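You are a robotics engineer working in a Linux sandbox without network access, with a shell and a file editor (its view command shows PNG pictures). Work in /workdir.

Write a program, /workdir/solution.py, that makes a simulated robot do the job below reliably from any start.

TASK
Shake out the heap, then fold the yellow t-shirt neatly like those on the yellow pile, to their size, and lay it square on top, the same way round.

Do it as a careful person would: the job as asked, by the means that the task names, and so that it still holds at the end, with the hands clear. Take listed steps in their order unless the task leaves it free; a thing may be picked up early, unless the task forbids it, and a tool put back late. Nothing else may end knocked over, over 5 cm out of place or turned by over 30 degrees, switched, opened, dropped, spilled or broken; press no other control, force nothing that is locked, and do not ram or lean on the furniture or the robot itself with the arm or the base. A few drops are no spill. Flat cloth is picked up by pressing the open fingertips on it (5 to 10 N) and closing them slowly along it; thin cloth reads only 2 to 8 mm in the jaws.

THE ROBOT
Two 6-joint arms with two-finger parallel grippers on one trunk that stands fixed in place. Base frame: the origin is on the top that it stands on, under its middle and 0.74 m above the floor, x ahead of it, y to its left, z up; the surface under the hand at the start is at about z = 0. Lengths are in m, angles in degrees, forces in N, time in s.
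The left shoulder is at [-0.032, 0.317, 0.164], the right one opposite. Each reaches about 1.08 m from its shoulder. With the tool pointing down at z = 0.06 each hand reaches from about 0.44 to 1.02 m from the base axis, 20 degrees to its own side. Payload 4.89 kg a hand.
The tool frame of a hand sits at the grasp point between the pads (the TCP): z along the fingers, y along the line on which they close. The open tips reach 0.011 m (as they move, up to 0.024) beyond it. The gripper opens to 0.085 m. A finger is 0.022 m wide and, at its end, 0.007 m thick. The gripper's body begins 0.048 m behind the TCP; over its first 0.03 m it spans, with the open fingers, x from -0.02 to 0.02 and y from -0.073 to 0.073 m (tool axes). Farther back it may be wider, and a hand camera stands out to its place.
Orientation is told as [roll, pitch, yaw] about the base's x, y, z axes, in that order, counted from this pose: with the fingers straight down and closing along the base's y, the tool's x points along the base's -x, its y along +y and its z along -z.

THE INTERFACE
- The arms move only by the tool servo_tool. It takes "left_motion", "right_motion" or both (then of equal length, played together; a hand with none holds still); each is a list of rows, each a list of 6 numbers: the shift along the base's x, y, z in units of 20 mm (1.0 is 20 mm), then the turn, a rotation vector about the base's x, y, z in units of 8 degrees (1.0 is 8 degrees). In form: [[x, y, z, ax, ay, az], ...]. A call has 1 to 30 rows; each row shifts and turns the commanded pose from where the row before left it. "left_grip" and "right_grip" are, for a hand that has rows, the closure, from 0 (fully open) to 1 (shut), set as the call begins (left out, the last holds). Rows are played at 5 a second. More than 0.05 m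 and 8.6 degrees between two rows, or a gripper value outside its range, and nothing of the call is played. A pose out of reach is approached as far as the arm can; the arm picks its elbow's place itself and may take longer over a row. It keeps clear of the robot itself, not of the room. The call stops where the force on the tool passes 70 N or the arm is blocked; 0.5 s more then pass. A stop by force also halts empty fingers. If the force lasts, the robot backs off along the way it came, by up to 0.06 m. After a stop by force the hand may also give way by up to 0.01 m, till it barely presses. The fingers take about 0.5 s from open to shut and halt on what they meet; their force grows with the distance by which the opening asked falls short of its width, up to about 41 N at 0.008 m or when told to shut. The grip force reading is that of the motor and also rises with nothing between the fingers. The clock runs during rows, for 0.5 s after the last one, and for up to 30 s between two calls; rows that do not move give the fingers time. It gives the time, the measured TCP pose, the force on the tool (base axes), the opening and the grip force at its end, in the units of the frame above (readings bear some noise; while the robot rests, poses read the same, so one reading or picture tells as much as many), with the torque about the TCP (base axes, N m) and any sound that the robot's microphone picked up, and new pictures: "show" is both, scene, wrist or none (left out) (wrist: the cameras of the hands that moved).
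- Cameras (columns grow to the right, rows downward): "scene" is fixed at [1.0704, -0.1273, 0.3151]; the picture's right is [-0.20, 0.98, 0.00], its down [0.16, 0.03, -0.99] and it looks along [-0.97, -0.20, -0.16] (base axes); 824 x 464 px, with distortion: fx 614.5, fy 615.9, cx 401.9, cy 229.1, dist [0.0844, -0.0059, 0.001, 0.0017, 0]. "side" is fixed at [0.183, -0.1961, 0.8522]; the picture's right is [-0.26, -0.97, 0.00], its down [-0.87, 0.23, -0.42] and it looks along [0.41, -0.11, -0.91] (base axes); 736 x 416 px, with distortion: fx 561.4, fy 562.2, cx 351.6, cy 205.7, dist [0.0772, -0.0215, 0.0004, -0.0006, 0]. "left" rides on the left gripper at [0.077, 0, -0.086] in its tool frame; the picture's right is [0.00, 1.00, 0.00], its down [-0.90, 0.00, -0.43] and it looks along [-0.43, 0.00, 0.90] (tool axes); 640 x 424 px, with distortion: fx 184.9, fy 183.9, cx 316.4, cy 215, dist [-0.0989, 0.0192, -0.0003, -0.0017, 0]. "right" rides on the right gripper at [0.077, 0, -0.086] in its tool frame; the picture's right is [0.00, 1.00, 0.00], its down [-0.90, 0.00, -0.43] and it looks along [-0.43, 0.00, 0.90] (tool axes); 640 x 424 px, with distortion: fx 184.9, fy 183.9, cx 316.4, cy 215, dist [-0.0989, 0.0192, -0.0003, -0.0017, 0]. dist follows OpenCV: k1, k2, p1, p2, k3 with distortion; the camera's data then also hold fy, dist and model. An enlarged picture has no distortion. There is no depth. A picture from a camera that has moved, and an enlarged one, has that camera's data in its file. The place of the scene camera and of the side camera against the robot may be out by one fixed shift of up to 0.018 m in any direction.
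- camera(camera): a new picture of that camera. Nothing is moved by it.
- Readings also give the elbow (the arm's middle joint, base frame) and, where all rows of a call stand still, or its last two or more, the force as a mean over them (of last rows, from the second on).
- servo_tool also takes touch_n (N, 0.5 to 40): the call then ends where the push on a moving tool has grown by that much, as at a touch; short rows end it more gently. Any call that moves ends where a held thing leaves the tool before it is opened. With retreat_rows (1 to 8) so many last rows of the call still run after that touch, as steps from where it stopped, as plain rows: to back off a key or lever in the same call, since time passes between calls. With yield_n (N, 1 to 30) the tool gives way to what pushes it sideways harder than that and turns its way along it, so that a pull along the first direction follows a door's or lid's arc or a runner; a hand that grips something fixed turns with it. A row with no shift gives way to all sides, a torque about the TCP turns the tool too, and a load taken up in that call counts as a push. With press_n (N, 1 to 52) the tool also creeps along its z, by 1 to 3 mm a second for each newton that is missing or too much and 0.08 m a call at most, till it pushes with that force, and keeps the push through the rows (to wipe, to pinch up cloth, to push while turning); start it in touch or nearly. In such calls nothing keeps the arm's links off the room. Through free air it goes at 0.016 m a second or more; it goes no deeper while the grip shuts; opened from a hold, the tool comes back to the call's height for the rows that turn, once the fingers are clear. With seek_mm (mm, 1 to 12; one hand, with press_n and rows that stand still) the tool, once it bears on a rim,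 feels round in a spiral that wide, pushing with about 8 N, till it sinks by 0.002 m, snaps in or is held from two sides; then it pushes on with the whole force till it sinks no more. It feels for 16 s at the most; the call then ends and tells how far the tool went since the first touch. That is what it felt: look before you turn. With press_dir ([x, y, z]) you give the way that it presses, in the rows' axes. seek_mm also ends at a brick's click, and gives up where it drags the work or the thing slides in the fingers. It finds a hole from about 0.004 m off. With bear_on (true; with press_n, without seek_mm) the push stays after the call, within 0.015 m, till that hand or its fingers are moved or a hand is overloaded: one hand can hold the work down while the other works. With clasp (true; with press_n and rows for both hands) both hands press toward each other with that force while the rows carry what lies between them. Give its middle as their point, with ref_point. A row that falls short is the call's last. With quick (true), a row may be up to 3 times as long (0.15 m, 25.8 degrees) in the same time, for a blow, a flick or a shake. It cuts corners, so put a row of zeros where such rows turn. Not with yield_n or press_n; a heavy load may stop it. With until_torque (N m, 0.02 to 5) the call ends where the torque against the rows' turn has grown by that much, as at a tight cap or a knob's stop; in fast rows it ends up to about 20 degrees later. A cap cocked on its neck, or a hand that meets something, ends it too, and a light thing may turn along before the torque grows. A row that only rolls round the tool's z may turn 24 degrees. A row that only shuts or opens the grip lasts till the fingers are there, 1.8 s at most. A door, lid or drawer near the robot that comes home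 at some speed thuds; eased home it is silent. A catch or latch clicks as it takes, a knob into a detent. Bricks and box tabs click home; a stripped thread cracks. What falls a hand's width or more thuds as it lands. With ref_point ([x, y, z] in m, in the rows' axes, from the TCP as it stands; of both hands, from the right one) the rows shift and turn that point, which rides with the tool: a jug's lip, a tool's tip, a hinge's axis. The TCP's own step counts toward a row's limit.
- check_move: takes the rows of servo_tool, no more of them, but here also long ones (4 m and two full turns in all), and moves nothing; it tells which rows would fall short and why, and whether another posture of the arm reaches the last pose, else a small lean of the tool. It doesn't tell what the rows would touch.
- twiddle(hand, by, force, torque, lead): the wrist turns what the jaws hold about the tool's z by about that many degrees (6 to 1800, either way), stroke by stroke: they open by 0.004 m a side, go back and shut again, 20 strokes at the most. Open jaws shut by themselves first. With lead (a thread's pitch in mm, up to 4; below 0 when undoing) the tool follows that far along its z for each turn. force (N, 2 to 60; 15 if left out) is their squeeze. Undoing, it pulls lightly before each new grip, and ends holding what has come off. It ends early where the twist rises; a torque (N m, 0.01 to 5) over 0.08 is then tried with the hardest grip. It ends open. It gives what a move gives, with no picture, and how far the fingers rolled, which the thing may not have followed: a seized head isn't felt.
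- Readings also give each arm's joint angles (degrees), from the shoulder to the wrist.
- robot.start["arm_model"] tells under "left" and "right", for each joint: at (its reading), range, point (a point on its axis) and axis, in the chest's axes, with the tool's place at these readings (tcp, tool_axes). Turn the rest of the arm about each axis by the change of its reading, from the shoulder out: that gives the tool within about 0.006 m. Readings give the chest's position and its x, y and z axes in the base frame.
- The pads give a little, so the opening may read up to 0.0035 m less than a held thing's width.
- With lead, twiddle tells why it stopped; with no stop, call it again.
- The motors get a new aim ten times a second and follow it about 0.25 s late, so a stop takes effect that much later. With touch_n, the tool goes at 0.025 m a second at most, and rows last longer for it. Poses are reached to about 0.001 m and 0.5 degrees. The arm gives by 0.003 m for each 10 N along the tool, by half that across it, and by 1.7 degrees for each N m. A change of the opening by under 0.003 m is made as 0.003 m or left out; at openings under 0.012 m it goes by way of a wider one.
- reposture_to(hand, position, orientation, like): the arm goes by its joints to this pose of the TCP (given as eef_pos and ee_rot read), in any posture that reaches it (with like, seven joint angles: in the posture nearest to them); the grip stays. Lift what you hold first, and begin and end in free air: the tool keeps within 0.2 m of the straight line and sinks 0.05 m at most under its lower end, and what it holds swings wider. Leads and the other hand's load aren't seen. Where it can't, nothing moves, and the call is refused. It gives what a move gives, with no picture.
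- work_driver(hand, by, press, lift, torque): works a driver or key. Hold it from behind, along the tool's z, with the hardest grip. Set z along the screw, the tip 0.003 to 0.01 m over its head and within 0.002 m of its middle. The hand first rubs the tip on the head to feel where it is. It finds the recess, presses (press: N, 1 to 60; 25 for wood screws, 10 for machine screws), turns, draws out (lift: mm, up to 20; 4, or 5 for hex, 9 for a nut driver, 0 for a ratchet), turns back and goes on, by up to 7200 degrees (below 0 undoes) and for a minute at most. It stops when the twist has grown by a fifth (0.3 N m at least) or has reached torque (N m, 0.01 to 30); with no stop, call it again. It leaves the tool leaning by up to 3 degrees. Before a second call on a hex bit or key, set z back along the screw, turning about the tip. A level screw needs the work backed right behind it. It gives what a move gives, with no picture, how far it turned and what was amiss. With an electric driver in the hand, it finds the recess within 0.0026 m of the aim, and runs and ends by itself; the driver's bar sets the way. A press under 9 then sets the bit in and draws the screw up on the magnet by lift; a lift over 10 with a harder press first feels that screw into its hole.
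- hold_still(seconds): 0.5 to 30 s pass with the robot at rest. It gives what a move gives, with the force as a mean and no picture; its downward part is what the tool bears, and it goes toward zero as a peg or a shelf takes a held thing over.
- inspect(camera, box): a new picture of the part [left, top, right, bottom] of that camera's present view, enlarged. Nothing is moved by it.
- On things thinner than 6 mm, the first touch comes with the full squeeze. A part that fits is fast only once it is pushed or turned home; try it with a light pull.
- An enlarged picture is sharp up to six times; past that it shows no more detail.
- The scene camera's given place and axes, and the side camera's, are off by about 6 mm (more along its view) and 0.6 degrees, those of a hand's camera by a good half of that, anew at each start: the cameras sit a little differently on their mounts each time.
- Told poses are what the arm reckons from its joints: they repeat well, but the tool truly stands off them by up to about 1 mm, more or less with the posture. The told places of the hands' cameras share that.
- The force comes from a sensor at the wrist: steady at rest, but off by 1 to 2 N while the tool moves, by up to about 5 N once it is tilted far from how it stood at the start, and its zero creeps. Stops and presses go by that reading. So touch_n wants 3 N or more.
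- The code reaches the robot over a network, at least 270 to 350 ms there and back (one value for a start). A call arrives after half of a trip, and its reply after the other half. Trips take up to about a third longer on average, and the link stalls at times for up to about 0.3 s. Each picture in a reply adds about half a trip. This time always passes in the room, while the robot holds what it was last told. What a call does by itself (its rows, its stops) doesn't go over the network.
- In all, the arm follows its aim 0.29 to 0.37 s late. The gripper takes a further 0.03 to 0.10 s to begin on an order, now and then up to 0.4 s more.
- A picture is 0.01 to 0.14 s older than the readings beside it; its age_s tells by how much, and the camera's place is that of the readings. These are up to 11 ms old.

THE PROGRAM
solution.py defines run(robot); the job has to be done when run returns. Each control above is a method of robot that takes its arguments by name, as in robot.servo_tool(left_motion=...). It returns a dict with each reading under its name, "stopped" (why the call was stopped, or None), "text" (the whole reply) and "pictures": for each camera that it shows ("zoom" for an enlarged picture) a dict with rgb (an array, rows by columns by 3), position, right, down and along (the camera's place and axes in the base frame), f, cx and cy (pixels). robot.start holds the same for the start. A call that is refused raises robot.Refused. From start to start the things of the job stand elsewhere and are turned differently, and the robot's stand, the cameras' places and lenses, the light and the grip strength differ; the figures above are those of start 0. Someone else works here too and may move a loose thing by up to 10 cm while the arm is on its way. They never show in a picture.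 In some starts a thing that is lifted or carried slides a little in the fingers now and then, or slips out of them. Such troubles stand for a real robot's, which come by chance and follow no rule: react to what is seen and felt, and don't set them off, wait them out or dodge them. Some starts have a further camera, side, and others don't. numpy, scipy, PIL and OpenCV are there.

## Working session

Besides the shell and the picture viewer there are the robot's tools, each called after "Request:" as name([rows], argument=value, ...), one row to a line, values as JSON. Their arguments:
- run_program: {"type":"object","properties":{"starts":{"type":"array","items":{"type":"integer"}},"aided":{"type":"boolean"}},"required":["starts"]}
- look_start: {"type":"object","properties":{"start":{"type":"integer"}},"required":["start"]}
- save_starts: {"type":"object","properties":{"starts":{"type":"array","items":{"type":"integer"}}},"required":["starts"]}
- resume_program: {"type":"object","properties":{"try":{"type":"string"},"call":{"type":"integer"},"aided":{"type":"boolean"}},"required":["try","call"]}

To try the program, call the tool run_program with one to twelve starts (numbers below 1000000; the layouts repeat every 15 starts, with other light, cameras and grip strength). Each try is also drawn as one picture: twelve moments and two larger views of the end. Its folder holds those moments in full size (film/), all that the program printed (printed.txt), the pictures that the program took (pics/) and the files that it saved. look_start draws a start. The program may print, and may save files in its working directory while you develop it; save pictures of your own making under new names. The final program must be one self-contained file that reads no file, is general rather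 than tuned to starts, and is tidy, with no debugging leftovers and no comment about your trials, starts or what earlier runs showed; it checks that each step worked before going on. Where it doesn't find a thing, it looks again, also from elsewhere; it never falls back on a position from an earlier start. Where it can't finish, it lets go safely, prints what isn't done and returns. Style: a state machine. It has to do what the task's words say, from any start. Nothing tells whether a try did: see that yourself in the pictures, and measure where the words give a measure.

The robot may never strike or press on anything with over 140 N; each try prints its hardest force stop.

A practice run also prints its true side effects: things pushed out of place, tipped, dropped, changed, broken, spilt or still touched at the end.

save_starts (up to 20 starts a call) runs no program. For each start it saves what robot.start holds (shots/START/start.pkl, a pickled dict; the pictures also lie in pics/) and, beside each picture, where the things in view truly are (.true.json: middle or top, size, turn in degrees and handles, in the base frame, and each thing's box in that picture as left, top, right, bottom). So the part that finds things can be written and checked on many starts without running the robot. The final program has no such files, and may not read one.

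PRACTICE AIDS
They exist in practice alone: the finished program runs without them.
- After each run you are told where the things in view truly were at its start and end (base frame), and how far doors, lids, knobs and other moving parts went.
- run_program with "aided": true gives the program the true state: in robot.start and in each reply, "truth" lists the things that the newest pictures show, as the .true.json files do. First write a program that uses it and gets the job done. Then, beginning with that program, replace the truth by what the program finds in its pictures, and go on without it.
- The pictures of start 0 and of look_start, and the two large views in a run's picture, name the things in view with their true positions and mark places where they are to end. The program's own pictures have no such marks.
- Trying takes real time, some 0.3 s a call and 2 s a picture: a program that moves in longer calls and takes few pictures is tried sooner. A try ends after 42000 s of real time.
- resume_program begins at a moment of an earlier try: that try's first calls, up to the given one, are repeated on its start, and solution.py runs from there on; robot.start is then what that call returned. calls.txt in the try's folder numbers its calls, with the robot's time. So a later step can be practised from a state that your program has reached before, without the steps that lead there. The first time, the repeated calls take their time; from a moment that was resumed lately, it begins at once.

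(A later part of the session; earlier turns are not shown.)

View /workdir/view/t227.png

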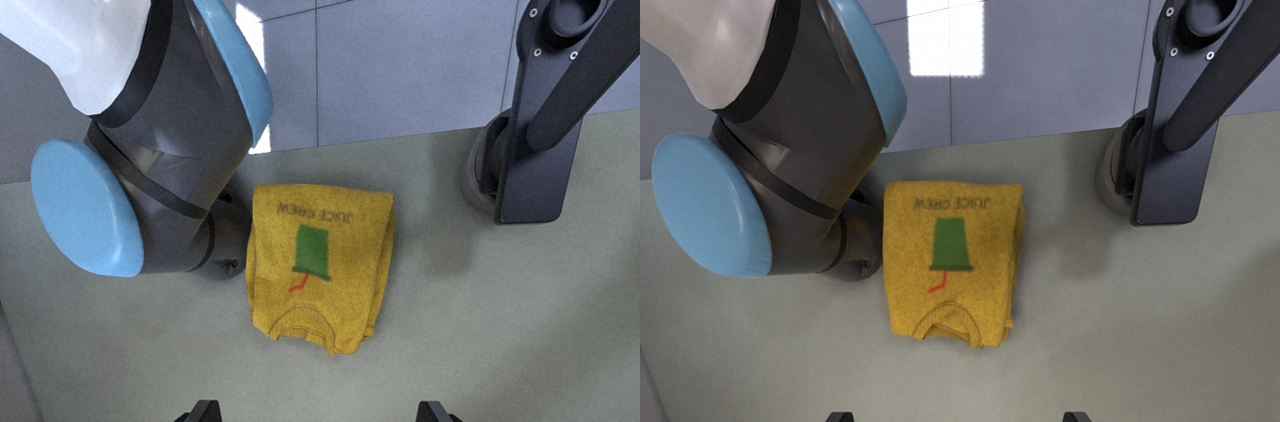

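```bash
cd /workdir; ls; wc -l prog/*
```

```text
log.txt
pics
prog
prog_v1
prog_v2
prog_v3
prog_v4
prog_v5
runs
shots
solution.py
src
start0
tools
view
  118 prog/a_geo.py
  325 prog/b_room.py
  165 prog/c_arms.py
  403 prog/d_see.py
  238 prog/e_plans.py
  297 prog/f_job.py
   54 prog/z_dev.py
   36 prog/z_exp.py
 1636 total
```

```bash
cd /workdir; cat prog/f_job.py
```

```text
# ---------------------------------------------------------------- the job

class State(Enum):
    SURVEY = auto()      # find the table, the pile, the shirt and a site to fold on
    SHAKE = auto()       # shake the shirt out by one end and lay it down as a line
    SPREAD = auto()      # hold it up by both ends of that line and lay it open
    FLATTEN = auto()     # hold it up by hem or shoulders until it lies flat and face down
    FOLD_SIDES = auto()
    FOLD_HALF = auto()
    STACK = auto()
    CHECK = auto()
    DONE = auto()


VISITS = {State.SURVEY: 5, State.SHAKE: 12, State.SPREAD: 13, State.FLATTEN: 28, State.FOLD_SIDES: 28,
          State.FOLD_HALF: 8, State.STACK: 9, State.CHECK: 5}  # the most to each state


class Lost(Trouble):
    """A thing is not where it was last seen."""


class Job:
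    """Each step looks first, acts only on what it finds, and gives the next state."""

    def __init__(self, robot):
        self.robot = robot
        self.room = Room()
        self.arms = Arms(robot, self.room)
        self.visits = Counter()
        self.setbacks = 0    # steps that have failed one after the other
        self.site = None     # the frame in which the shirt is to lie flat
        self.pile_at = None  # where the pile was when that was chosen
        self.spot = None     # where the shirt should be
        self.frame = None    # its own frame, while it is being folded
        self.cloth = None    # the newest sight of it
        self.holds = []      # how it has been hung since it was shaken out
        self.folds = []      # the sides of the folds begun since it lay flat, 0 for the hem
        self.missed = 0      # lifts of the folded shirt that left layers behind

    def run(self):
        steps = {State.SURVEY: self.survey, State.SHAKE: self.shake, State.SPREAD: self.spread,
                 State.FLATTEN: self.flatten, State.FOLD_SIDES: self.fold_sides,
                 State.FOLD_HALF: self.fold_half, State.STACK: self.stack, State.CHECK: self.check}
        state = State.SURVEY
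        while state is not State.DONE:
            self.visits[state] += 1
            if self.visits[state] > VISITS[state]:
                print(f'Not done: the shirt is not folded neatly on the pile (stuck at {state.name}).')
                self.stand_clear()
                return
            log('==', state.name, self.arms.last['clock'])
            try:
                state, self.setbacks = steps[state](), 0
            except (Trouble, self.robot.Refused, ValueError) as trouble:
                print(f'{state.name}: {trouble}')
                log('!! TROUBLE', repr(trouble))
                self.let_go()
                self.setbacks += 1
                state = self.retry(state, trouble)
        print('The shirt is folded and lies on the pile.')

    def retry(self, state, trouble):
        """The state to go on with after a step has failed."""
        if isinstance(trouble, Lost):
            return State.SURVEY
        if self.setbacks > 2 and state not in (State.SURVEY, State.CHECK):
            return State.SHAKE
        return State.FOLD_SIDES if state is State.FOLD_HALF else state

    def let_go(self):
        with suppress(Trouble, self.robot.Refused):
            self.arms.put_back()

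    def stand_clear(self):
        with suppress(Trouble, self.robot.Refused):
            self.arms.travel({hand: self.room.parks(hand)[0][0] for hand in HANDS})

    # ------------------------------------------------------------ looking

    def see_shirt(self, z=0.004, size=0.27):
        """Looks down on the shirt, a second time if part of it was out of sight."""
        for _ in range(2):
            picture = self.arms.look(self.spot, 0.54, size)
            self.cloth = View(picture, self.spot, z).cloth_near(self.spot, without=self.room.pile)
            if not self.cloth:
                raise Lost('the shirt is not in sight')
            self.spot = self.cloth.middle
            if self.cloth.whole:
                break
        return self.cloth

    def look_at_pile(self, xy):
        return self.arms.look(xy, 0.45, 0.13)

    def find_pile_again(self):
        pile = self.room.pile
        view = View(self.look_at_pile(pile.middle), pile.middle, pile.height, 0.3)
        found = read_pile(view.cloth_near(pile.middle))
        log('pile again', found and (found.middle.round(4), round(heading(found.frame.v), 1), round(found.width, 3), round(found.length, 3)))
        if found:
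            self.room.pile = found

    # ------------------------------------------------------------ steps

    def survey(self):
        pictures, apart = [], 0.26 + 0.07 * (0, 1, -1)[(self.visits[State.SURVEY] - 1) % 3]
        if not self.room.edges:  # the elbows come forwards, out of the way of walls yet unknown
            self.arms.travel({hand: (np.array([0.48, *p[1:]]), axes)
                              for hand, (p, axes) in self.arms.aim.items()})
        for x, tilt in ((0.48, 0), (0.34, 32)):
            self.arms.travel({hand: (np.array([x, apart * SIDE[hand], 0.42]), lean(AHEAD, tilt) @ DOWN)
                              for hand in HANDS}, dict.fromkeys(HANDS, OPEN), show='wrist')
            pictures += [self.arms.last['pictures'][hand] for hand in HANDS]
        known = self.room.pile
        edges = self.room.edges if known else table_outline(pictures)
        cloths = find_cloths(pictures, edges)
        if known:
            cloths.sort(key=lambda cloth: norm(cloth.middle - known.middle))
        else:
            self.room.edges = open_edges(pictures, edges, self.arms.aim, cloths)
        log('edges', [(round(heading(e.normal)), round(float(e.distance), 3), bool(e.wall)) for e in self.room.edges])
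        if len(cloths) < 2:
            if not self.site:
                raise Lost('the pile and the heap are not both in sight')
            self.spot = known.middle
            return State.SHAKE
        near = cloths[0].middle
        found = locate_print(self.arms.look_round(near, 0.47, 0.08), near)
        if not found:
            raise Lost('the pile is not in sight')
        height, offsets = found
        self.arms.offsets = {hand: self.arms.offsets[hand] + offsets[hand] for hand in HANDS}
        pile = read_pile(View(self.look_at_pile(near), near, height, 0.3).cloth_near(near))
        if not pile:
            raise Lost('the pile is not in sight')
        log('pile', pile.middle, heading(pile.frame.v), pile.width, pile.length, pile.height)
        self.room.pile = pile
        self.site, self.pile_at = choose_site(self.room), pile.middle
        log('chosen', self.site.o, heading(self.site.v))
        self.spot = max(cloths[1:], key=lambda cloth: len(cloth.points)).middle
        return State.SHAKE

    def places_to_pick(self):
        """Pinches that would lift the shirt, the best first: point, line of closing and height."""
        pile = self.room.pile
        on_pile = pile.beside(self.spot) == 0
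        if on_pile:
            picture = self.look_at_pile(pile.middle)
            cloth = View(picture, pile.middle, 0.004, 0.3).cloth_near(pile.middle, without=pile)
            if is_bare(View(picture, pile.middle, pile.height, 0.3).cloth_near(pile.middle), pile):
                raise Lost('the shirt is not on the pile')
        else:
            if self.visits[State.SHAKE] > 1:
                self.find_pile_again()
            cloth = self.see_shirt(size=0.1)
        if cloth:
            base = min(BASES.values(), key=lambda base: norm(base - cloth.middle))
            for point, closing in map(cloth.tip, cloth.ends(0.3 * unit(cloth.middle - base))):
                if self.room.pile.beside(point) > 0.05 and self.room.on_table(point) > 0.025:
                    yield point, closing, 0.003
        if on_pile:
            v = pile.length * (0.25, 0.5, 0.75)[self.visits[State.SHAKE] % 3]
            for closing in (pile.frame.v, pile.frame.u):
                yield pile.frame(0, v), closing, pile.top + 0.03

    def shake(self):
        places = list(self.places_to_pick())
        if norm(self.room.pile.middle - self.pile_at) > 0.03:
            self.site, self.pile_at = choose_site(self.room), self.room.pile.middle
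        first = self.setbacks // 2
        plans = (plan_shake(self.room, *place, self.site) for place in places[first:] + places[:first])
        self.arms.pinch(cheapest(plans, math.inf), 0.047)
        self.arms.follow('lift')
        self.arms.shake(0.12 * self.site.u, 3)
        self.arms.follow('lay')
        self.arms.release()
        self.spot, self.holds = self.site(0, 0.22), []
        return State.SPREAD

    def hang(self, plan, width, give, site):
        """Holds the cloth taut between both hands, shakes it and lays it out on a site."""
        self.arms.pinch(plan, width)
        self.arms.follow('lift')
        self.arms.stretch(give)
        self.arms.shake(0.1 * site.v, 2)
        self.arms.follow('lay')
        self.arms.release()
        self.spot = site(0, LENGTH / 2)

    def spread(self):
        cloth, site = self.see_shirt(), self.site
        first = max(cloth.outline, key=lambda point: point @ site.u)
        second = max(cloth.outline, key=lambda point: norm(point - first))
        points, closing = zip(cloth.tip(first), cloth.tip(second))
        log('line', first, second, norm(first - second))
        plan = norm(first - second) > 0.3 and plan_spread(self.room, np.array(points), closing, site)
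        if not plan:
            return State.SHAKE
        self.hang(plan, 0.047, 0.12, site)
        return State.FLATTEN

    def flatten(self):
        cloth = self.see_shirt()
        hem, neck = cloth.find(HEM), cloth.find(NECK)
        frame = Frame(neck.frame.o, hem.frame.o - neck.frame.o)
        face_up = cloth.print_shown > 0.7
        flat = lies_flat(cloth, frame, hem, neck)
        if (flat and cloth.print_shown < 0.1 and norm(frame.o - self.site.o) < 0.06
                and abs(swing(frame.v, self.site.v)) < 12 and all(rehearse_folds(self.room, frame))):
            self.frame, self.folds = frame, []
            return State.FOLD_SIDES
        ends = [(BY_HEM, hem), (BY_SHOULDERS, neck)]
        if face_up or (not flat and self.holds[-1:] == [BY_HEM]):
            ends.reverse()
        ends = [(hold, fit.frame) for hold, fit in ends if fit.misfit < hold.misfit]
        if ends and len(self.holds) < 5:
            for site in self.sites_towards(ends[0][1], face_up):
                for hold, frame in ends:
                    plan = plan_flatten(self.room, hold, frame, face_up, site)
                    if plan:
                        log('hold', 'hem' if hold is BY_HEM else 'shoulders', face_up, site.o, heading(site.v), plan.cost)
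                        self.holds.append(hold)
                        self.hang(plan, 0.04, 0.06, site)
                        return State.FLATTEN
        return State.SHAKE

    def sites_towards(self, frame, face_up):
        """The site, then places on the way to it, for when the hands can't turn the shirt at once."""
        yield self.site
        turn = swing(self.site.v, -frame.v if face_up else frame.v)
        for angle in (turn / 2, turn / 2 - math.copysign(180, turn)):
            for _, site in sites_at(self.room, heading(self.site.v) + angle):
                yield site

    def fold_sides(self):
        cloth = self.see_shirt() if self.folds else self.cloth
        frame = cloth.collar_near(self.frame)
        if len(self.folds) > 5:
            return State.SHAKE
        if not frame or cloth.length(frame) < LENGTH - 0.035:
            return State.FLATTEN
        self.frame = frame
        log('   sides', cloth.length(frame), [tuple(np.round(list(cloth.sides(frame, v).values()), 3).tolist()) for v in (0.05, 0.1, 0.15, 0.22, 0.3, 0.39)])
        for side in (1, -1):
            marks = side_marks(cloth, frame, side, self.room.pile.width, self.folds)
            if marks:
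                log('   marks', side, np.array(marks))
                self.folds.append(side)
                self.arms.pinch(plan_side(self.room, frame, side, marks), 0.035)
                self.arms.follow('fold')
                self.arms.release()
                return State.FOLD_SIDES
        return State.FOLD_HALF

    def fold_half(self):
        self.folds.append(0)
        length = self.cloth.length(self.frame)
        self.frame = self.cloth.midline(self.frame, 0.06, length - 0.03)
        sides = self.cloth.sides(self.frame, length - 0.03)
        self.arms.pinch(plan_half(self.room, self.frame, length, sides), 0.04, 8)
        self.arms.follow('fold')
        self.arms.release()
        self.spot = self.frame(0, self.room.pile.length / 2)
        return State.STACK

    def stack(self):
        cloth = self.see_shirt(0.012, 0.13)
        frame = cloth.collar_near(self.frame)
        if not frame or not is_packet(cloth, frame, self.room.pile):
            return State.SHAKE
        length = cloth.length(frame)
        self.frame = frame = cloth.midline(frame, 0.05, length - 0.03)
        sides = cloth.sides(frame, 0.07)
        self.find_pile_again()
        scoop = 10 + 5 * self.missed
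        plan = plan_stack(self.room, frame, length, sides, scoop)
        self.arms.pinch(plan, stack_opening(length), 9)
        self.arms.follow('raise', show='wrist')
        if left_behind(self.arms.last['pictures'].values(), frame):
            self.missed += 1
            raise Trouble('not all layers came up')
        self.arms.follow('carry')
        self.spot = self.room.pile.middle
        self.arms.follow('lay')
        self.arms.release(leg(plan, 'leave'))
        self.arms.go(leg(plan, 'smooth'), dict.fromkeys(HANDS, 0))
        return State.CHECK

    def check(self):
        pile = self.room.pile
        view = View(self.look_at_pile(pile.middle), pile.middle, pile.top + 0.018, 0.3)
        return State.DONE if tops_pile(view.cloth_near(pile.middle), pile) else State.SHAKE


def run(robot):
    Job(robot).run()
```

```bash
cd /workdir; cat prog/a_geo.py prog/b_room.py
```

```text
"""Shakes out a heaped t-shirt, folds it like those on the pile and lays it on top.

A state machine (Job, at the end) looks at the cloth after every step and picks
the next one from what it sees. Lengths are in m, angles in degrees.
"""
import itertools
import math
from collections import Counter, namedtuple
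from contextlib import suppress
from enum import Enum, auto

import cv2
import numpy as np
from numpy.linalg import norm
from scipy import ndimage
from scipy.spatial.transform import Rotation

HANDS = ('left', 'right')
OTHER = {'left': 'right', 'right': 'left'}
SIDE = {'left': 1.0, 'right': -1.0}
AHEAD = np.array([1.0, 0.0])
UP = np.array([0.0, 0.0, 1.0])
DOWN = np.diag([-1.0, 1.0, -1.0])  # tool axes with the fingers straight down
OPEN = 0.085                       # widest opening of the jaws
TIP = 0.024                        # from the TCP to the shut fingertips
EMPTY = 0.0008                     # shut jaws that read less hold nothing
THICK = 0.016                      # and those that read more hold more than a pinch of cloth


class Trouble(Exception):
    """A step did not go as planned."""


# ---------------------------------------------------------------- geometry

def unit(v):
    return np.asarray(v, float) / max(norm(v), 1e-9)


def at(xy, z):
    return np.array([xy[0], xy[1], z], float)


def perp(d):
    return np.array([-d[1], d[0]])


def heading(d):
    return math.degrees(math.atan2(d[1], d[0]))


def way(angle):
    return np.array([math.cos(math.radians(angle)), math.sin(math.radians(angle))])


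def swing(d, e):
    """The shortest turn from direction d to direction e."""
    return (heading(e) - heading(d) + 180) % 360 - 180


def turning(vector):
    return Rotation.from_rotvec(vector, degrees=True).as_matrix()


def spin(angle):
    return turning(UP * angle)


def lean(d, angle):
    """The turn that moves the wrist towards d."""
    return turning(at(perp(unit(d)), 0) * angle)


def jaws(d):
    """Tool axes that point down and close along d."""
    return spin(heading(d) - 90) @ DOWN


def pose(xy, z, axes):
    """The TCP pose that has the shut fingertips at a point."""
    return at(xy, z) - TIP * axes[:, 2], axes


class Frame:
    """Shirt coordinates on the table: u across, v from the collar towards the hem."""

    def __init__(self, origin, down):
        self.o = np.asarray(origin, float)
        self.v = unit(down)
        self.u = -perp(self.v)

    def __call__(self, u, v):
        return self.o + np.multiply.outer(u, self.u) + np.multiply.outer(v, self.v)

    def of(self, xy):
        return (np.asarray(xy) - self.o) @ np.array([self.u, self.v]).T


class Pile(namedtuple('Pile', 'frame width length height print_at')):
    """The top shirt of the pile; its frame starts at the collar."""

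    @property
    def middle(self):
        return self.frame(0, self.length / 2)

    @property
    def top(self):
        """Its highest point, a little above the print."""
        return self.height + 0.008

    def corners(self, grow=0.0):
        u = np.array([-1, 1, 1, -1]) * (self.width / 2 + grow)
        return self.frame(u, self.length / 2 + np.array([-1, -1, 1, 1]) * (self.length / 2 + grow))

    def beside(self, xy):
        """How far points lie outside the pile, seen from above."""
        half = np.array([self.width, self.length]) / 2
        return norm(np.maximum(abs(self.frame.of(xy) - [0, half[1]]) - half, 0), axis=-1)
# ---------------------------------------------------------------- room for the arms
# A path is a list of waypoints. A waypoint maps a hand to its (position, axes) and may also
# give "step", the longest row on the way there, "leg", its part of the path, and "care",
# how much it matters there that both tools lean as planned.

BASES = {hand: np.array([0.06, 0.42 * SIDE[hand]]) for hand in HANDS}
BALLS = [3, 3, 8, 4, 8, 4, 3, 5, 2, 3, 2]  # per link, from the base to the fingers
RADII = np.repeat([.06, .06, .05, .056, .04, .042, .042, .043, .024, .028, .016], BALLS)
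BULK = RADII + np.repeat([0, .032, .036, .036, .02, 0, 0, 0, .004, .006, 0], BALLS)  # with housings
SHOULDER, UPPER_ARM, ELBOW, WRIST, FINGERS = 3, 6, 14, 26, 43  # where their balls begin
MAST = np.array([[[0, 0, 0.02], [0, 0, 0.07]]
                 + [[-0.3 * t, 0, 0.1 + t] for t in np.arange(20) * 0.04]])
MAST_RADII = np.array([0.055] * 2 + [0.024] * 20)
LEANS = np.array([(a, b) for a in range(-45, 46, 15) for b in range(-45, 46, 15)
                  if math.hypot(a, b) < 50])  # about the tool's x and y
LEANINGS = turning(np.c_[LEANS, np.zeros(len(LEANS))])

PARKS = [(0.42, 0.3), (0.42, 0.48), (0.42, 0.1), (0.35, 0.68), (0.2, 0.8), (0.5, -0.1)]  # of the left hand
HOVER = 0.04  # how high above a path's ends the hands come and go
LENS = np.array([0.077, 0, -0.086])  # a hand's camera in its tool frame

Plan = namedtuple('Plan', 'cost path hands')
Lookout = namedtuple('Lookout', 'cost clear hand waypoint')


class Edge(namedtuple('Edge', 'normal distance wall')):
    """An edge of the table."""

    def beyond(self, xy):
        return xy @ self.normal - self.distance


def posture(hand, p, axes):
    """For TCP poses: the reserve of reach and joint range, and balls that cover the arm."""
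    mirror = np.array([1.0, -SIDE[hand], 1.0])
    p, x, z = p * mirror, axes[:, :, 0] * mirror, axes[:, :, 2] * mirror
    y = np.cross(z, x)
    shoulder = at(BASES['right'], 0.164) + 0 * p
    wrist3 = p - 0.242 * z
    d = wrist3 - shoulder
    radius = norm(d[:, :2], axis=1)
    pan = np.arctan2(d[:, 1], d[:, 0]) - np.arcsin(0.134 / np.maximum(radius, 0.135))
    out = np.stack([np.cos(pan), np.sin(pan), 0 * pan], 1)
    n = np.cross(UP, out)
    a = np.cross(z, n)
    a /= np.maximum(norm(a, axis=1, keepdims=True), 1e-6)
    wrist2 = wrist3 - 0.1 * a
    wrist1 = wrist2 - 0.134 * n
    d = wrist1 - shoulder
    span = norm(d, axis=1)
    bend = np.arccos(np.clip((span ** 2 - 0.425 ** 2 - 0.392 ** 2) / (2 * 0.425 * 0.392), -1, 1))
    lift = np.arctan2((d * out).sum(1), d[:, 2]) - np.arccos(
        np.clip((span ** 2 + 0.425 ** 2 - 0.392 ** 2) / (2 * span * 0.425), -1, 1))
    elbow = shoulder + 0.425 * (np.sin(lift)[:, None] * out + np.cos(lift)[:, None] * UP)
    pitch = lift + bend + np.arctan2(a[:, 2], (a * out).sum(1))
    yaw = np.arcsin(np.clip((z * n).sum(1), -1, 1))
    roll = np.arctan2((y * a).sum(1), -(x * a).sum(1))
    spare = np.array([[160], [160], [55], [65], [165]]) - np.degrees(
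        [abs(pan), bend, -pitch, abs(yaw), abs(roll)])
    links = [(shoulder - 0.12 * UP, shoulder + 0.02 * UP),
             (shoulder + 0.06 * n, shoulder + 0.158 * n),
             (shoulder + 0.138 * n, elbow + 0.138 * n),
             (elbow - 0.012 * n, elbow + 0.147 * n),
             (elbow + 0.007 * n, wrist1 + 0.007 * n),
             (wrist1 - 0.013 * n, wrist2),
             (wrist2 - 0.01 * a, wrist3 + 0.01 * a),
             (wrist3 - 0.02 * z, p - 0.085 * z),
             (p + 0.045 * x - 0.105 * z, p + 0.08 * x - 0.095 * z),
             (p - 0.06 * z - 0.035 * y, p - 0.06 * z + 0.035 * y),
             (p - 0.012 * y, p + 0.012 * y)]
    balls = [u[:, None] + (v - u)[:, None] * np.linspace(0, 1, count)[:, None]
             for (u, v), count in zip(links, BALLS)]
    reserve = np.min([0.805 - span, radius - 0.145, 0.003 * spare.min(0)], 0)
    return reserve, np.concatenate(balls, 1) * mirror


def gap(a, radii_a, b, radii_b):
    """The least gap between two sets of balls, pose by pose."""
    square = (a * a).sum(2)[:, :, None] + (b * b).sum(2)[:, None] - 2 * a @ b.transpose(0, 2, 1)
    return (np.sqrt(np.maximum(square, 0)) - radii_a[:, None] - radii_b).min((1, 2))


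def between_arms(left, right):
    return gap(left, BULK, right, BULK) - 0.012


def sight(eye, targets, balls):
    """The least gap between the lines of sight to the targets and the first balls of an arm."""
    rays = (targets - eye)[:, None]
    t = np.clip(((balls - eye) * rays).sum(2) / (rays * rays).sum(2), 0, 1)
    return (norm(eye + t[..., None] * rays - balls, axis=2) - RADII[:len(balls)]).min()


def sample(path, step, turn):
    """Poses along a path for each hand of its first waypoint; later ones may leave a hand out."""
    now = {hand: path[0][hand] for hand in HANDS if hand in path[0]}
    points = {hand: [p[None]] for hand, (p, _) in now.items()}
    turns = {hand: [axes[None]] for hand, (_, axes) in now.items()}
    for waypoint in path[1:]:
        goal = {hand: waypoint.get(hand, now[hand]) for hand in now}
        moves = {hand: (goal[hand][0] - p,
                        Rotation.from_matrix(goal[hand][1] @ axes.T).as_rotvec(degrees=True))
                 for hand, (p, axes) in now.items()}
        longest = min(step, waypoint.get('step', step))
        count = max(1, *(math.ceil(max(norm(shift) / longest, norm(twist) / turn) - 1e-6)
                         for shift, twist in moves.values()))
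        t = np.arange(1, count + 1)[:, None] / count
        for hand, (shift, twist) in moves.items():
            points[hand].append(now[hand][0] + t * shift)
            turns[hand].append(turning(t * twist) @ now[hand][1])
        now = goal
    return {hand: (np.concatenate(points[hand]), np.concatenate(turns[hand])) for hand in now}


def poses_of(waypoint):
    return {hand: waypoint[hand] for hand in HANDS if hand in waypoint}


def raised(waypoint, height):
    return {hand: (p + UP * height, axes) for hand, (p, axes) in poses_of(waypoint).items()}


def hovering(path):
    return [raised(path[0], HOVER), *path, raised(path[-1], HOVER)]


def leg(plan, name):
    return [waypoint for waypoint in plan.path if waypoint.get('leg') == name]


class Room:
    """What stands round the arms, and paths that keep clear of it."""

    def __init__(self):
        self.edges = []
        self.pile = None
        self.caution = 0.0  # more room to keep, once an arm has fallen short

    def on_table(self, xy):
        """How far points lie within the table's edges."""
        return -np.max([edge.beyond(xy) for edge in self.edges], 0)

    def off_walls(self, xy):
        return np.min([-edge.beyond(xy) + (not edge.wall) for edge in self.edges]
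                      + [np.ones(xy.shape[:-1])], 0)

    def clearance(self, hand, p, axes):
        """The room that one arm has to spare at each pose, and its balls."""
        reserve, balls = posture(hand, p, axes)
        moving, radii = balls[:, UPPER_ARM:], RADII[UPPER_ARM:]
        spare = [reserve,
                 gap(balls[:, :ELBOW], RADII[:ELBOW], balls[:, WRIST:], RADII[WRIST:]) - 0.05,
                 gap(moving, radii, MAST, MAST_RADII) - 0.022,
                 (balls[:, UPPER_ARM:FINGERS, 2] - RADII[UPPER_ARM:FINGERS]).min(1) + 0.01,
                 (self.off_walls(balls[..., :2]) - BULK)[:, SHOULDER:].min(1) - 0.012]
        if self.pile:
            above = np.maximum(moving[..., 2] - self.pile.top, 0)
            spare.append((np.hypot(self.pile.beside(moving[..., :2]), above) - radii).min(1))
        return np.min(spare, 0) - self.caution, balls

    def margin(self, path):
        """The least room along a path of both hands; below zero it can't be played."""
        bare = [poses_of(waypoint) for waypoint in path]
        spare, balls = zip(*(self.clearance(hand, *poses)
                             for hand, poses in sample(bare, 0.04, 10).items()))
        return min(np.min(spare), between_arms(*balls).min())

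    def rooms(self, options):
        """The room at every pair of a pose of the left hand and one of the right."""
        (left, left_balls), (right, right_balls) = (self.clearance(hand, *options[hand]) for hand in HANDS)
        i, j = np.nonzero(np.outer(left > 0, right > 0))
        room = np.full((len(left), len(right)), -0.2)
        room[i, j] = np.min([between_arms(left_balls[i], right_balls[j]), left[i], right[j]], 0)
        return room

    def ease(self, path):
        """Leans the tools about their tips where the arms need the room; gives cost and path.

        The first waypoint is a pinch: there they may only lean about the line of closing.
        """
        if self.margin(hovering(path)) > 0.008:
            return 0.0, path
        dense = [path[0]]
        for waypoint in path[1:]:
            poses = sample([dense[-1], poses_of(waypoint)], 0.07, 30)
            dense += [{**waypoint, **{hand: (p[i], axes[i]) for hand, (p, axes) in poses.items()}}
                      for i in range(1, len(poses['left'][0]))]
        size = norm(LEANS, axis=1)
        change = norm(LEANS[:, None] - LEANS, axis=2)
        change = 1e-4 * change + 1e-5 * change ** 2
        pinching = np.where(LEANS[:, 0] == 0, 4e-4 * size ** 2, 99.0)
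        total, trail = pinching[:, None] + pinching, []
        for n, waypoint in enumerate(dense):
            leant = {hand: (p + TIP * (axes[:, 2] - (axes @ LEANINGS)[:, :, 2]), axes @ LEANINGS)
                     for hand, (p, axes) in poses_of(waypoint).items()}
            room = self.rooms(leant)
            if n in (0, len(dense) - 1):
                room = np.minimum(room, self.rooms(raised(leant, HOVER)))
            hop = change if trail else np.where(change > 0, 999.0, 0.0)
            first = total[:, None, :] + hop[:, :, None]
            second = first.min(0)[:, :, None] + hop
            trail.append((first.argmin(0), second.argmin(1), leant))
            ahead = np.cross(UP, unit(waypoint['left'][0] - waypoint['right'][0]))
            uneven = abs(np.subtract.outer(*(leant[hand][1][:, :, 2] @ ahead for hand in HANDS)))
            care = waypoint.get('care', 0)
            total = (second.min(1) + (5e-5 + 2e-4 * care) * (size[:, None] + size) + 0.2 * care * uneven
                     + 3 * np.maximum(0.01 - room, 0) + 0.5 * (room < 0.003) + 50 * (room < 0))
            if total.min() > 50:
                return math.inf, path
        i, j = np.unravel_index(total.argmin(), total.shape)
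        for n, (first, second, leant) in reversed(list(enumerate(trail))):
            dense[n] = {**dense[n], **{hand: (leant[hand][0][k], leant[hand][1][k])
                                       for hand, k in zip(HANDS, (i, j))}}
            j = second[i, j]
            i = first[i, j]
        return 0.1 * total.min(), dense

    def choose(self, plans, tries=3):
        """The cheapest of the plans that has room, its tools leant as needed, or None."""
        def promise(plan):
            return (plan.cost + max(0.01 - self.margin(plan.path), 0)
                    + max(0.004 - self.margin(plan.path[:1]), 0))

        best = None
        for n, plan in enumerate(sorted(plans, key=promise)):
            if best and (n >= tries or best.cost <= plan.cost + 0.001):
                break
            cost, path = self.ease(plan.path)
            cost += plan.cost
            if cost < (best.cost if best else math.inf) and self.margin(path) > 0:
                best = Plan(cost, path, plan.hands)
        return best

    def parks(self, hand):
        """Poses where an idle hand has room to wait, and its arm's balls at each."""
        p = np.array([(x, y * SIDE[hand], 0.28) for x, y in PARKS])
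        spare, balls = self.clearance(hand, p, np.tile(DOWN, (len(p), 1, 1)))
        return [((p[i], DOWN), balls[i]) for i in np.nonzero(spare >= min(0.01, spare.max()))[0]]

    def parked(self, path):
        """The path, with a place out of the way for a hand that it leaves idle."""
        for hand in set(HANDS) - set(path[0]):
            busy = posture(OTHER[hand], *sample(path, 0.06, 20)[OTHER[hand]])[1]
            park, _ = max(self.parks(hand),
                          key=lambda park: min(between_arms(busy, park[1][None]).min(), 0.06))
            path = [{**path[0], hand: park}] + path[1:]
        return path

    def lookouts(self, now, xy, height, size, hands=HANDS, yaws=(0, 45, -45)):
        """Waypoints from which a hand's camera sees a ring round a point past both arms, best first."""
        ring = np.array([at(xy + size * way(angle), 0.02) for angle in range(0, 360, 45)])
        options = []
        for hand, yaw, shift in itertools.product(
                hands, yaws, [(0, 0)] + [0.12 * way(angle) for angle in range(0, 360, 60)]):
            eye = at(xy - 0.15 * height * way(yaw) + shift, height)
            axes = Rotation.align_vectors([at(xy, 0) - eye], [at(0.15 * way(yaw), -1)])[0].as_matrix()
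            axes = axes @ spin(yaw) @ DOWN
            p = eye - axes @ LENS
            spare, own = self.clearance(hand, p[None], axes[None])
            for park, other in self.parks(OTHER[hand]) if spare[0] > 0.005 else ():
                clear = min(sight(eye, ring, own[0, :WRIST]), sight(eye, ring, other), 0.02)
                cost = (norm(shift) + 0.002 * abs(yaw) - 10 * clear + 0.02 * norm(p - now[hand][0])
                        + 0.02 * norm(park[0] - now[OTHER[hand]][0]))
                room = min(spare[0], between_arms(own, other[None])[0])
                if room > 0.005:
                    options.append(Lookout(cost + 3 * max(0.03 - room, 0), clear > 0, hand,
                                           {hand: (p, axes), OTHER[hand]: park}))
        return sorted(options, key=lambda option: option.cost)

    def route(self, start, goal):
        """A path through free air between two waypoints, or None."""
        def high(waypoint):
            return max(({hand: (at(p, max(p[2], z)), axes) for hand, (p, axes) in waypoint.items()}
                        for z in (0.14, 0.1, 0)), key=lambda lifted: min(self.margin([lifted]), 0.004))

        goal = {**start, **goal}
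        a, b = high(start), high(goal)
        home = {hand: (np.array([0.42, 0.28 * SIDE[hand], 0.25]), DOWN) for hand in HANDS}
        half = {hand: ((a[hand][0] + b[hand][0]) / 2, spin(-30 * SIDE[hand]) @ DOWN) for hand in HANDS}
        vias = [[]] + [[{hand: b[hand]}] for hand in HANDS]
        for stop in (half, home):
            vias += [[stop]] + [[{**b, hand: stop[hand]}] for hand in HANDS]
            vias += [[{hand: stop[hand]}, {OTHER[hand]: b[OTHER[hand]]}] for hand in HANDS]
        vias += [[{hand: home[hand]}, home] + last for hand in HANDS
                 for last in ([], [{'left': b['left']}], [{'right': b['right']}])]
        ends = min(self.margin([a]), self.margin([b])) - 0.002
        margins = []
        for via in vias:
            margins.append(self.margin([a] + via + [b]))
            if margins[-1] > min(ends, 0.035):
                break
        via, least = vias[np.argmax(margins)], min(ends, 0.004)
        if max(margins) < least - 0.002:
            via = self.detour(a, b, least) or (via if max(margins) > least - 0.01 else None)
        return None if via is None else without_stops(start, [a] + via + [b, goal])

    def detour(self, a, b, least):
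        """Stops that keep a least room between two waypoints, tried at random from both; or None."""
        rng, line = np.random.default_rng(0), sample([a, b], 0.02, 4)
        trails = [[a]], [[b]]
        for n in range(1200):
            own, far = trails[n % 2], trails[1 - n % 2]
            trail, stop = own[int(len(own) * rng.random() ** 2)], {}
            for hand, (points, turns) in line.items():
                i = rng.integers(len(points))
                p, axes = trail[-1][hand] if rng.random() < 0.5 else (points[i], turns[i])
                p = p + rng.normal(0, 0.05, 3)
                stop[hand] = (at(p, max(p[2], 0.14)), turning(rng.normal(0, 8, 3)) @ axes)
            if self.margin([stop]) > least and self.margin([trail[-1], stop]) > least:
                own.append(trail + [stop])
                other = min(far, key=lambda other: sum(
                    norm(other[-1][hand][0] - stop[hand][0]) for hand in HANDS) + 0.1 * len(other))
                if self.margin([stop, other[-1]]) > least:
                    return (own[-1] + other[::-1])[::-1 if n % 2 else 1][1:-1]
        return None


def without_stops(start, path):
    now, moving = dict(start), []
    for waypoint in path:
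        if any(norm(p - now[hand][0]) + norm(axes - now[hand][1]) > 1e-3
               for hand, (p, axes) in waypoint.items()):
            moving.append(waypoint)
        now.update(waypoint)
    return moving
```

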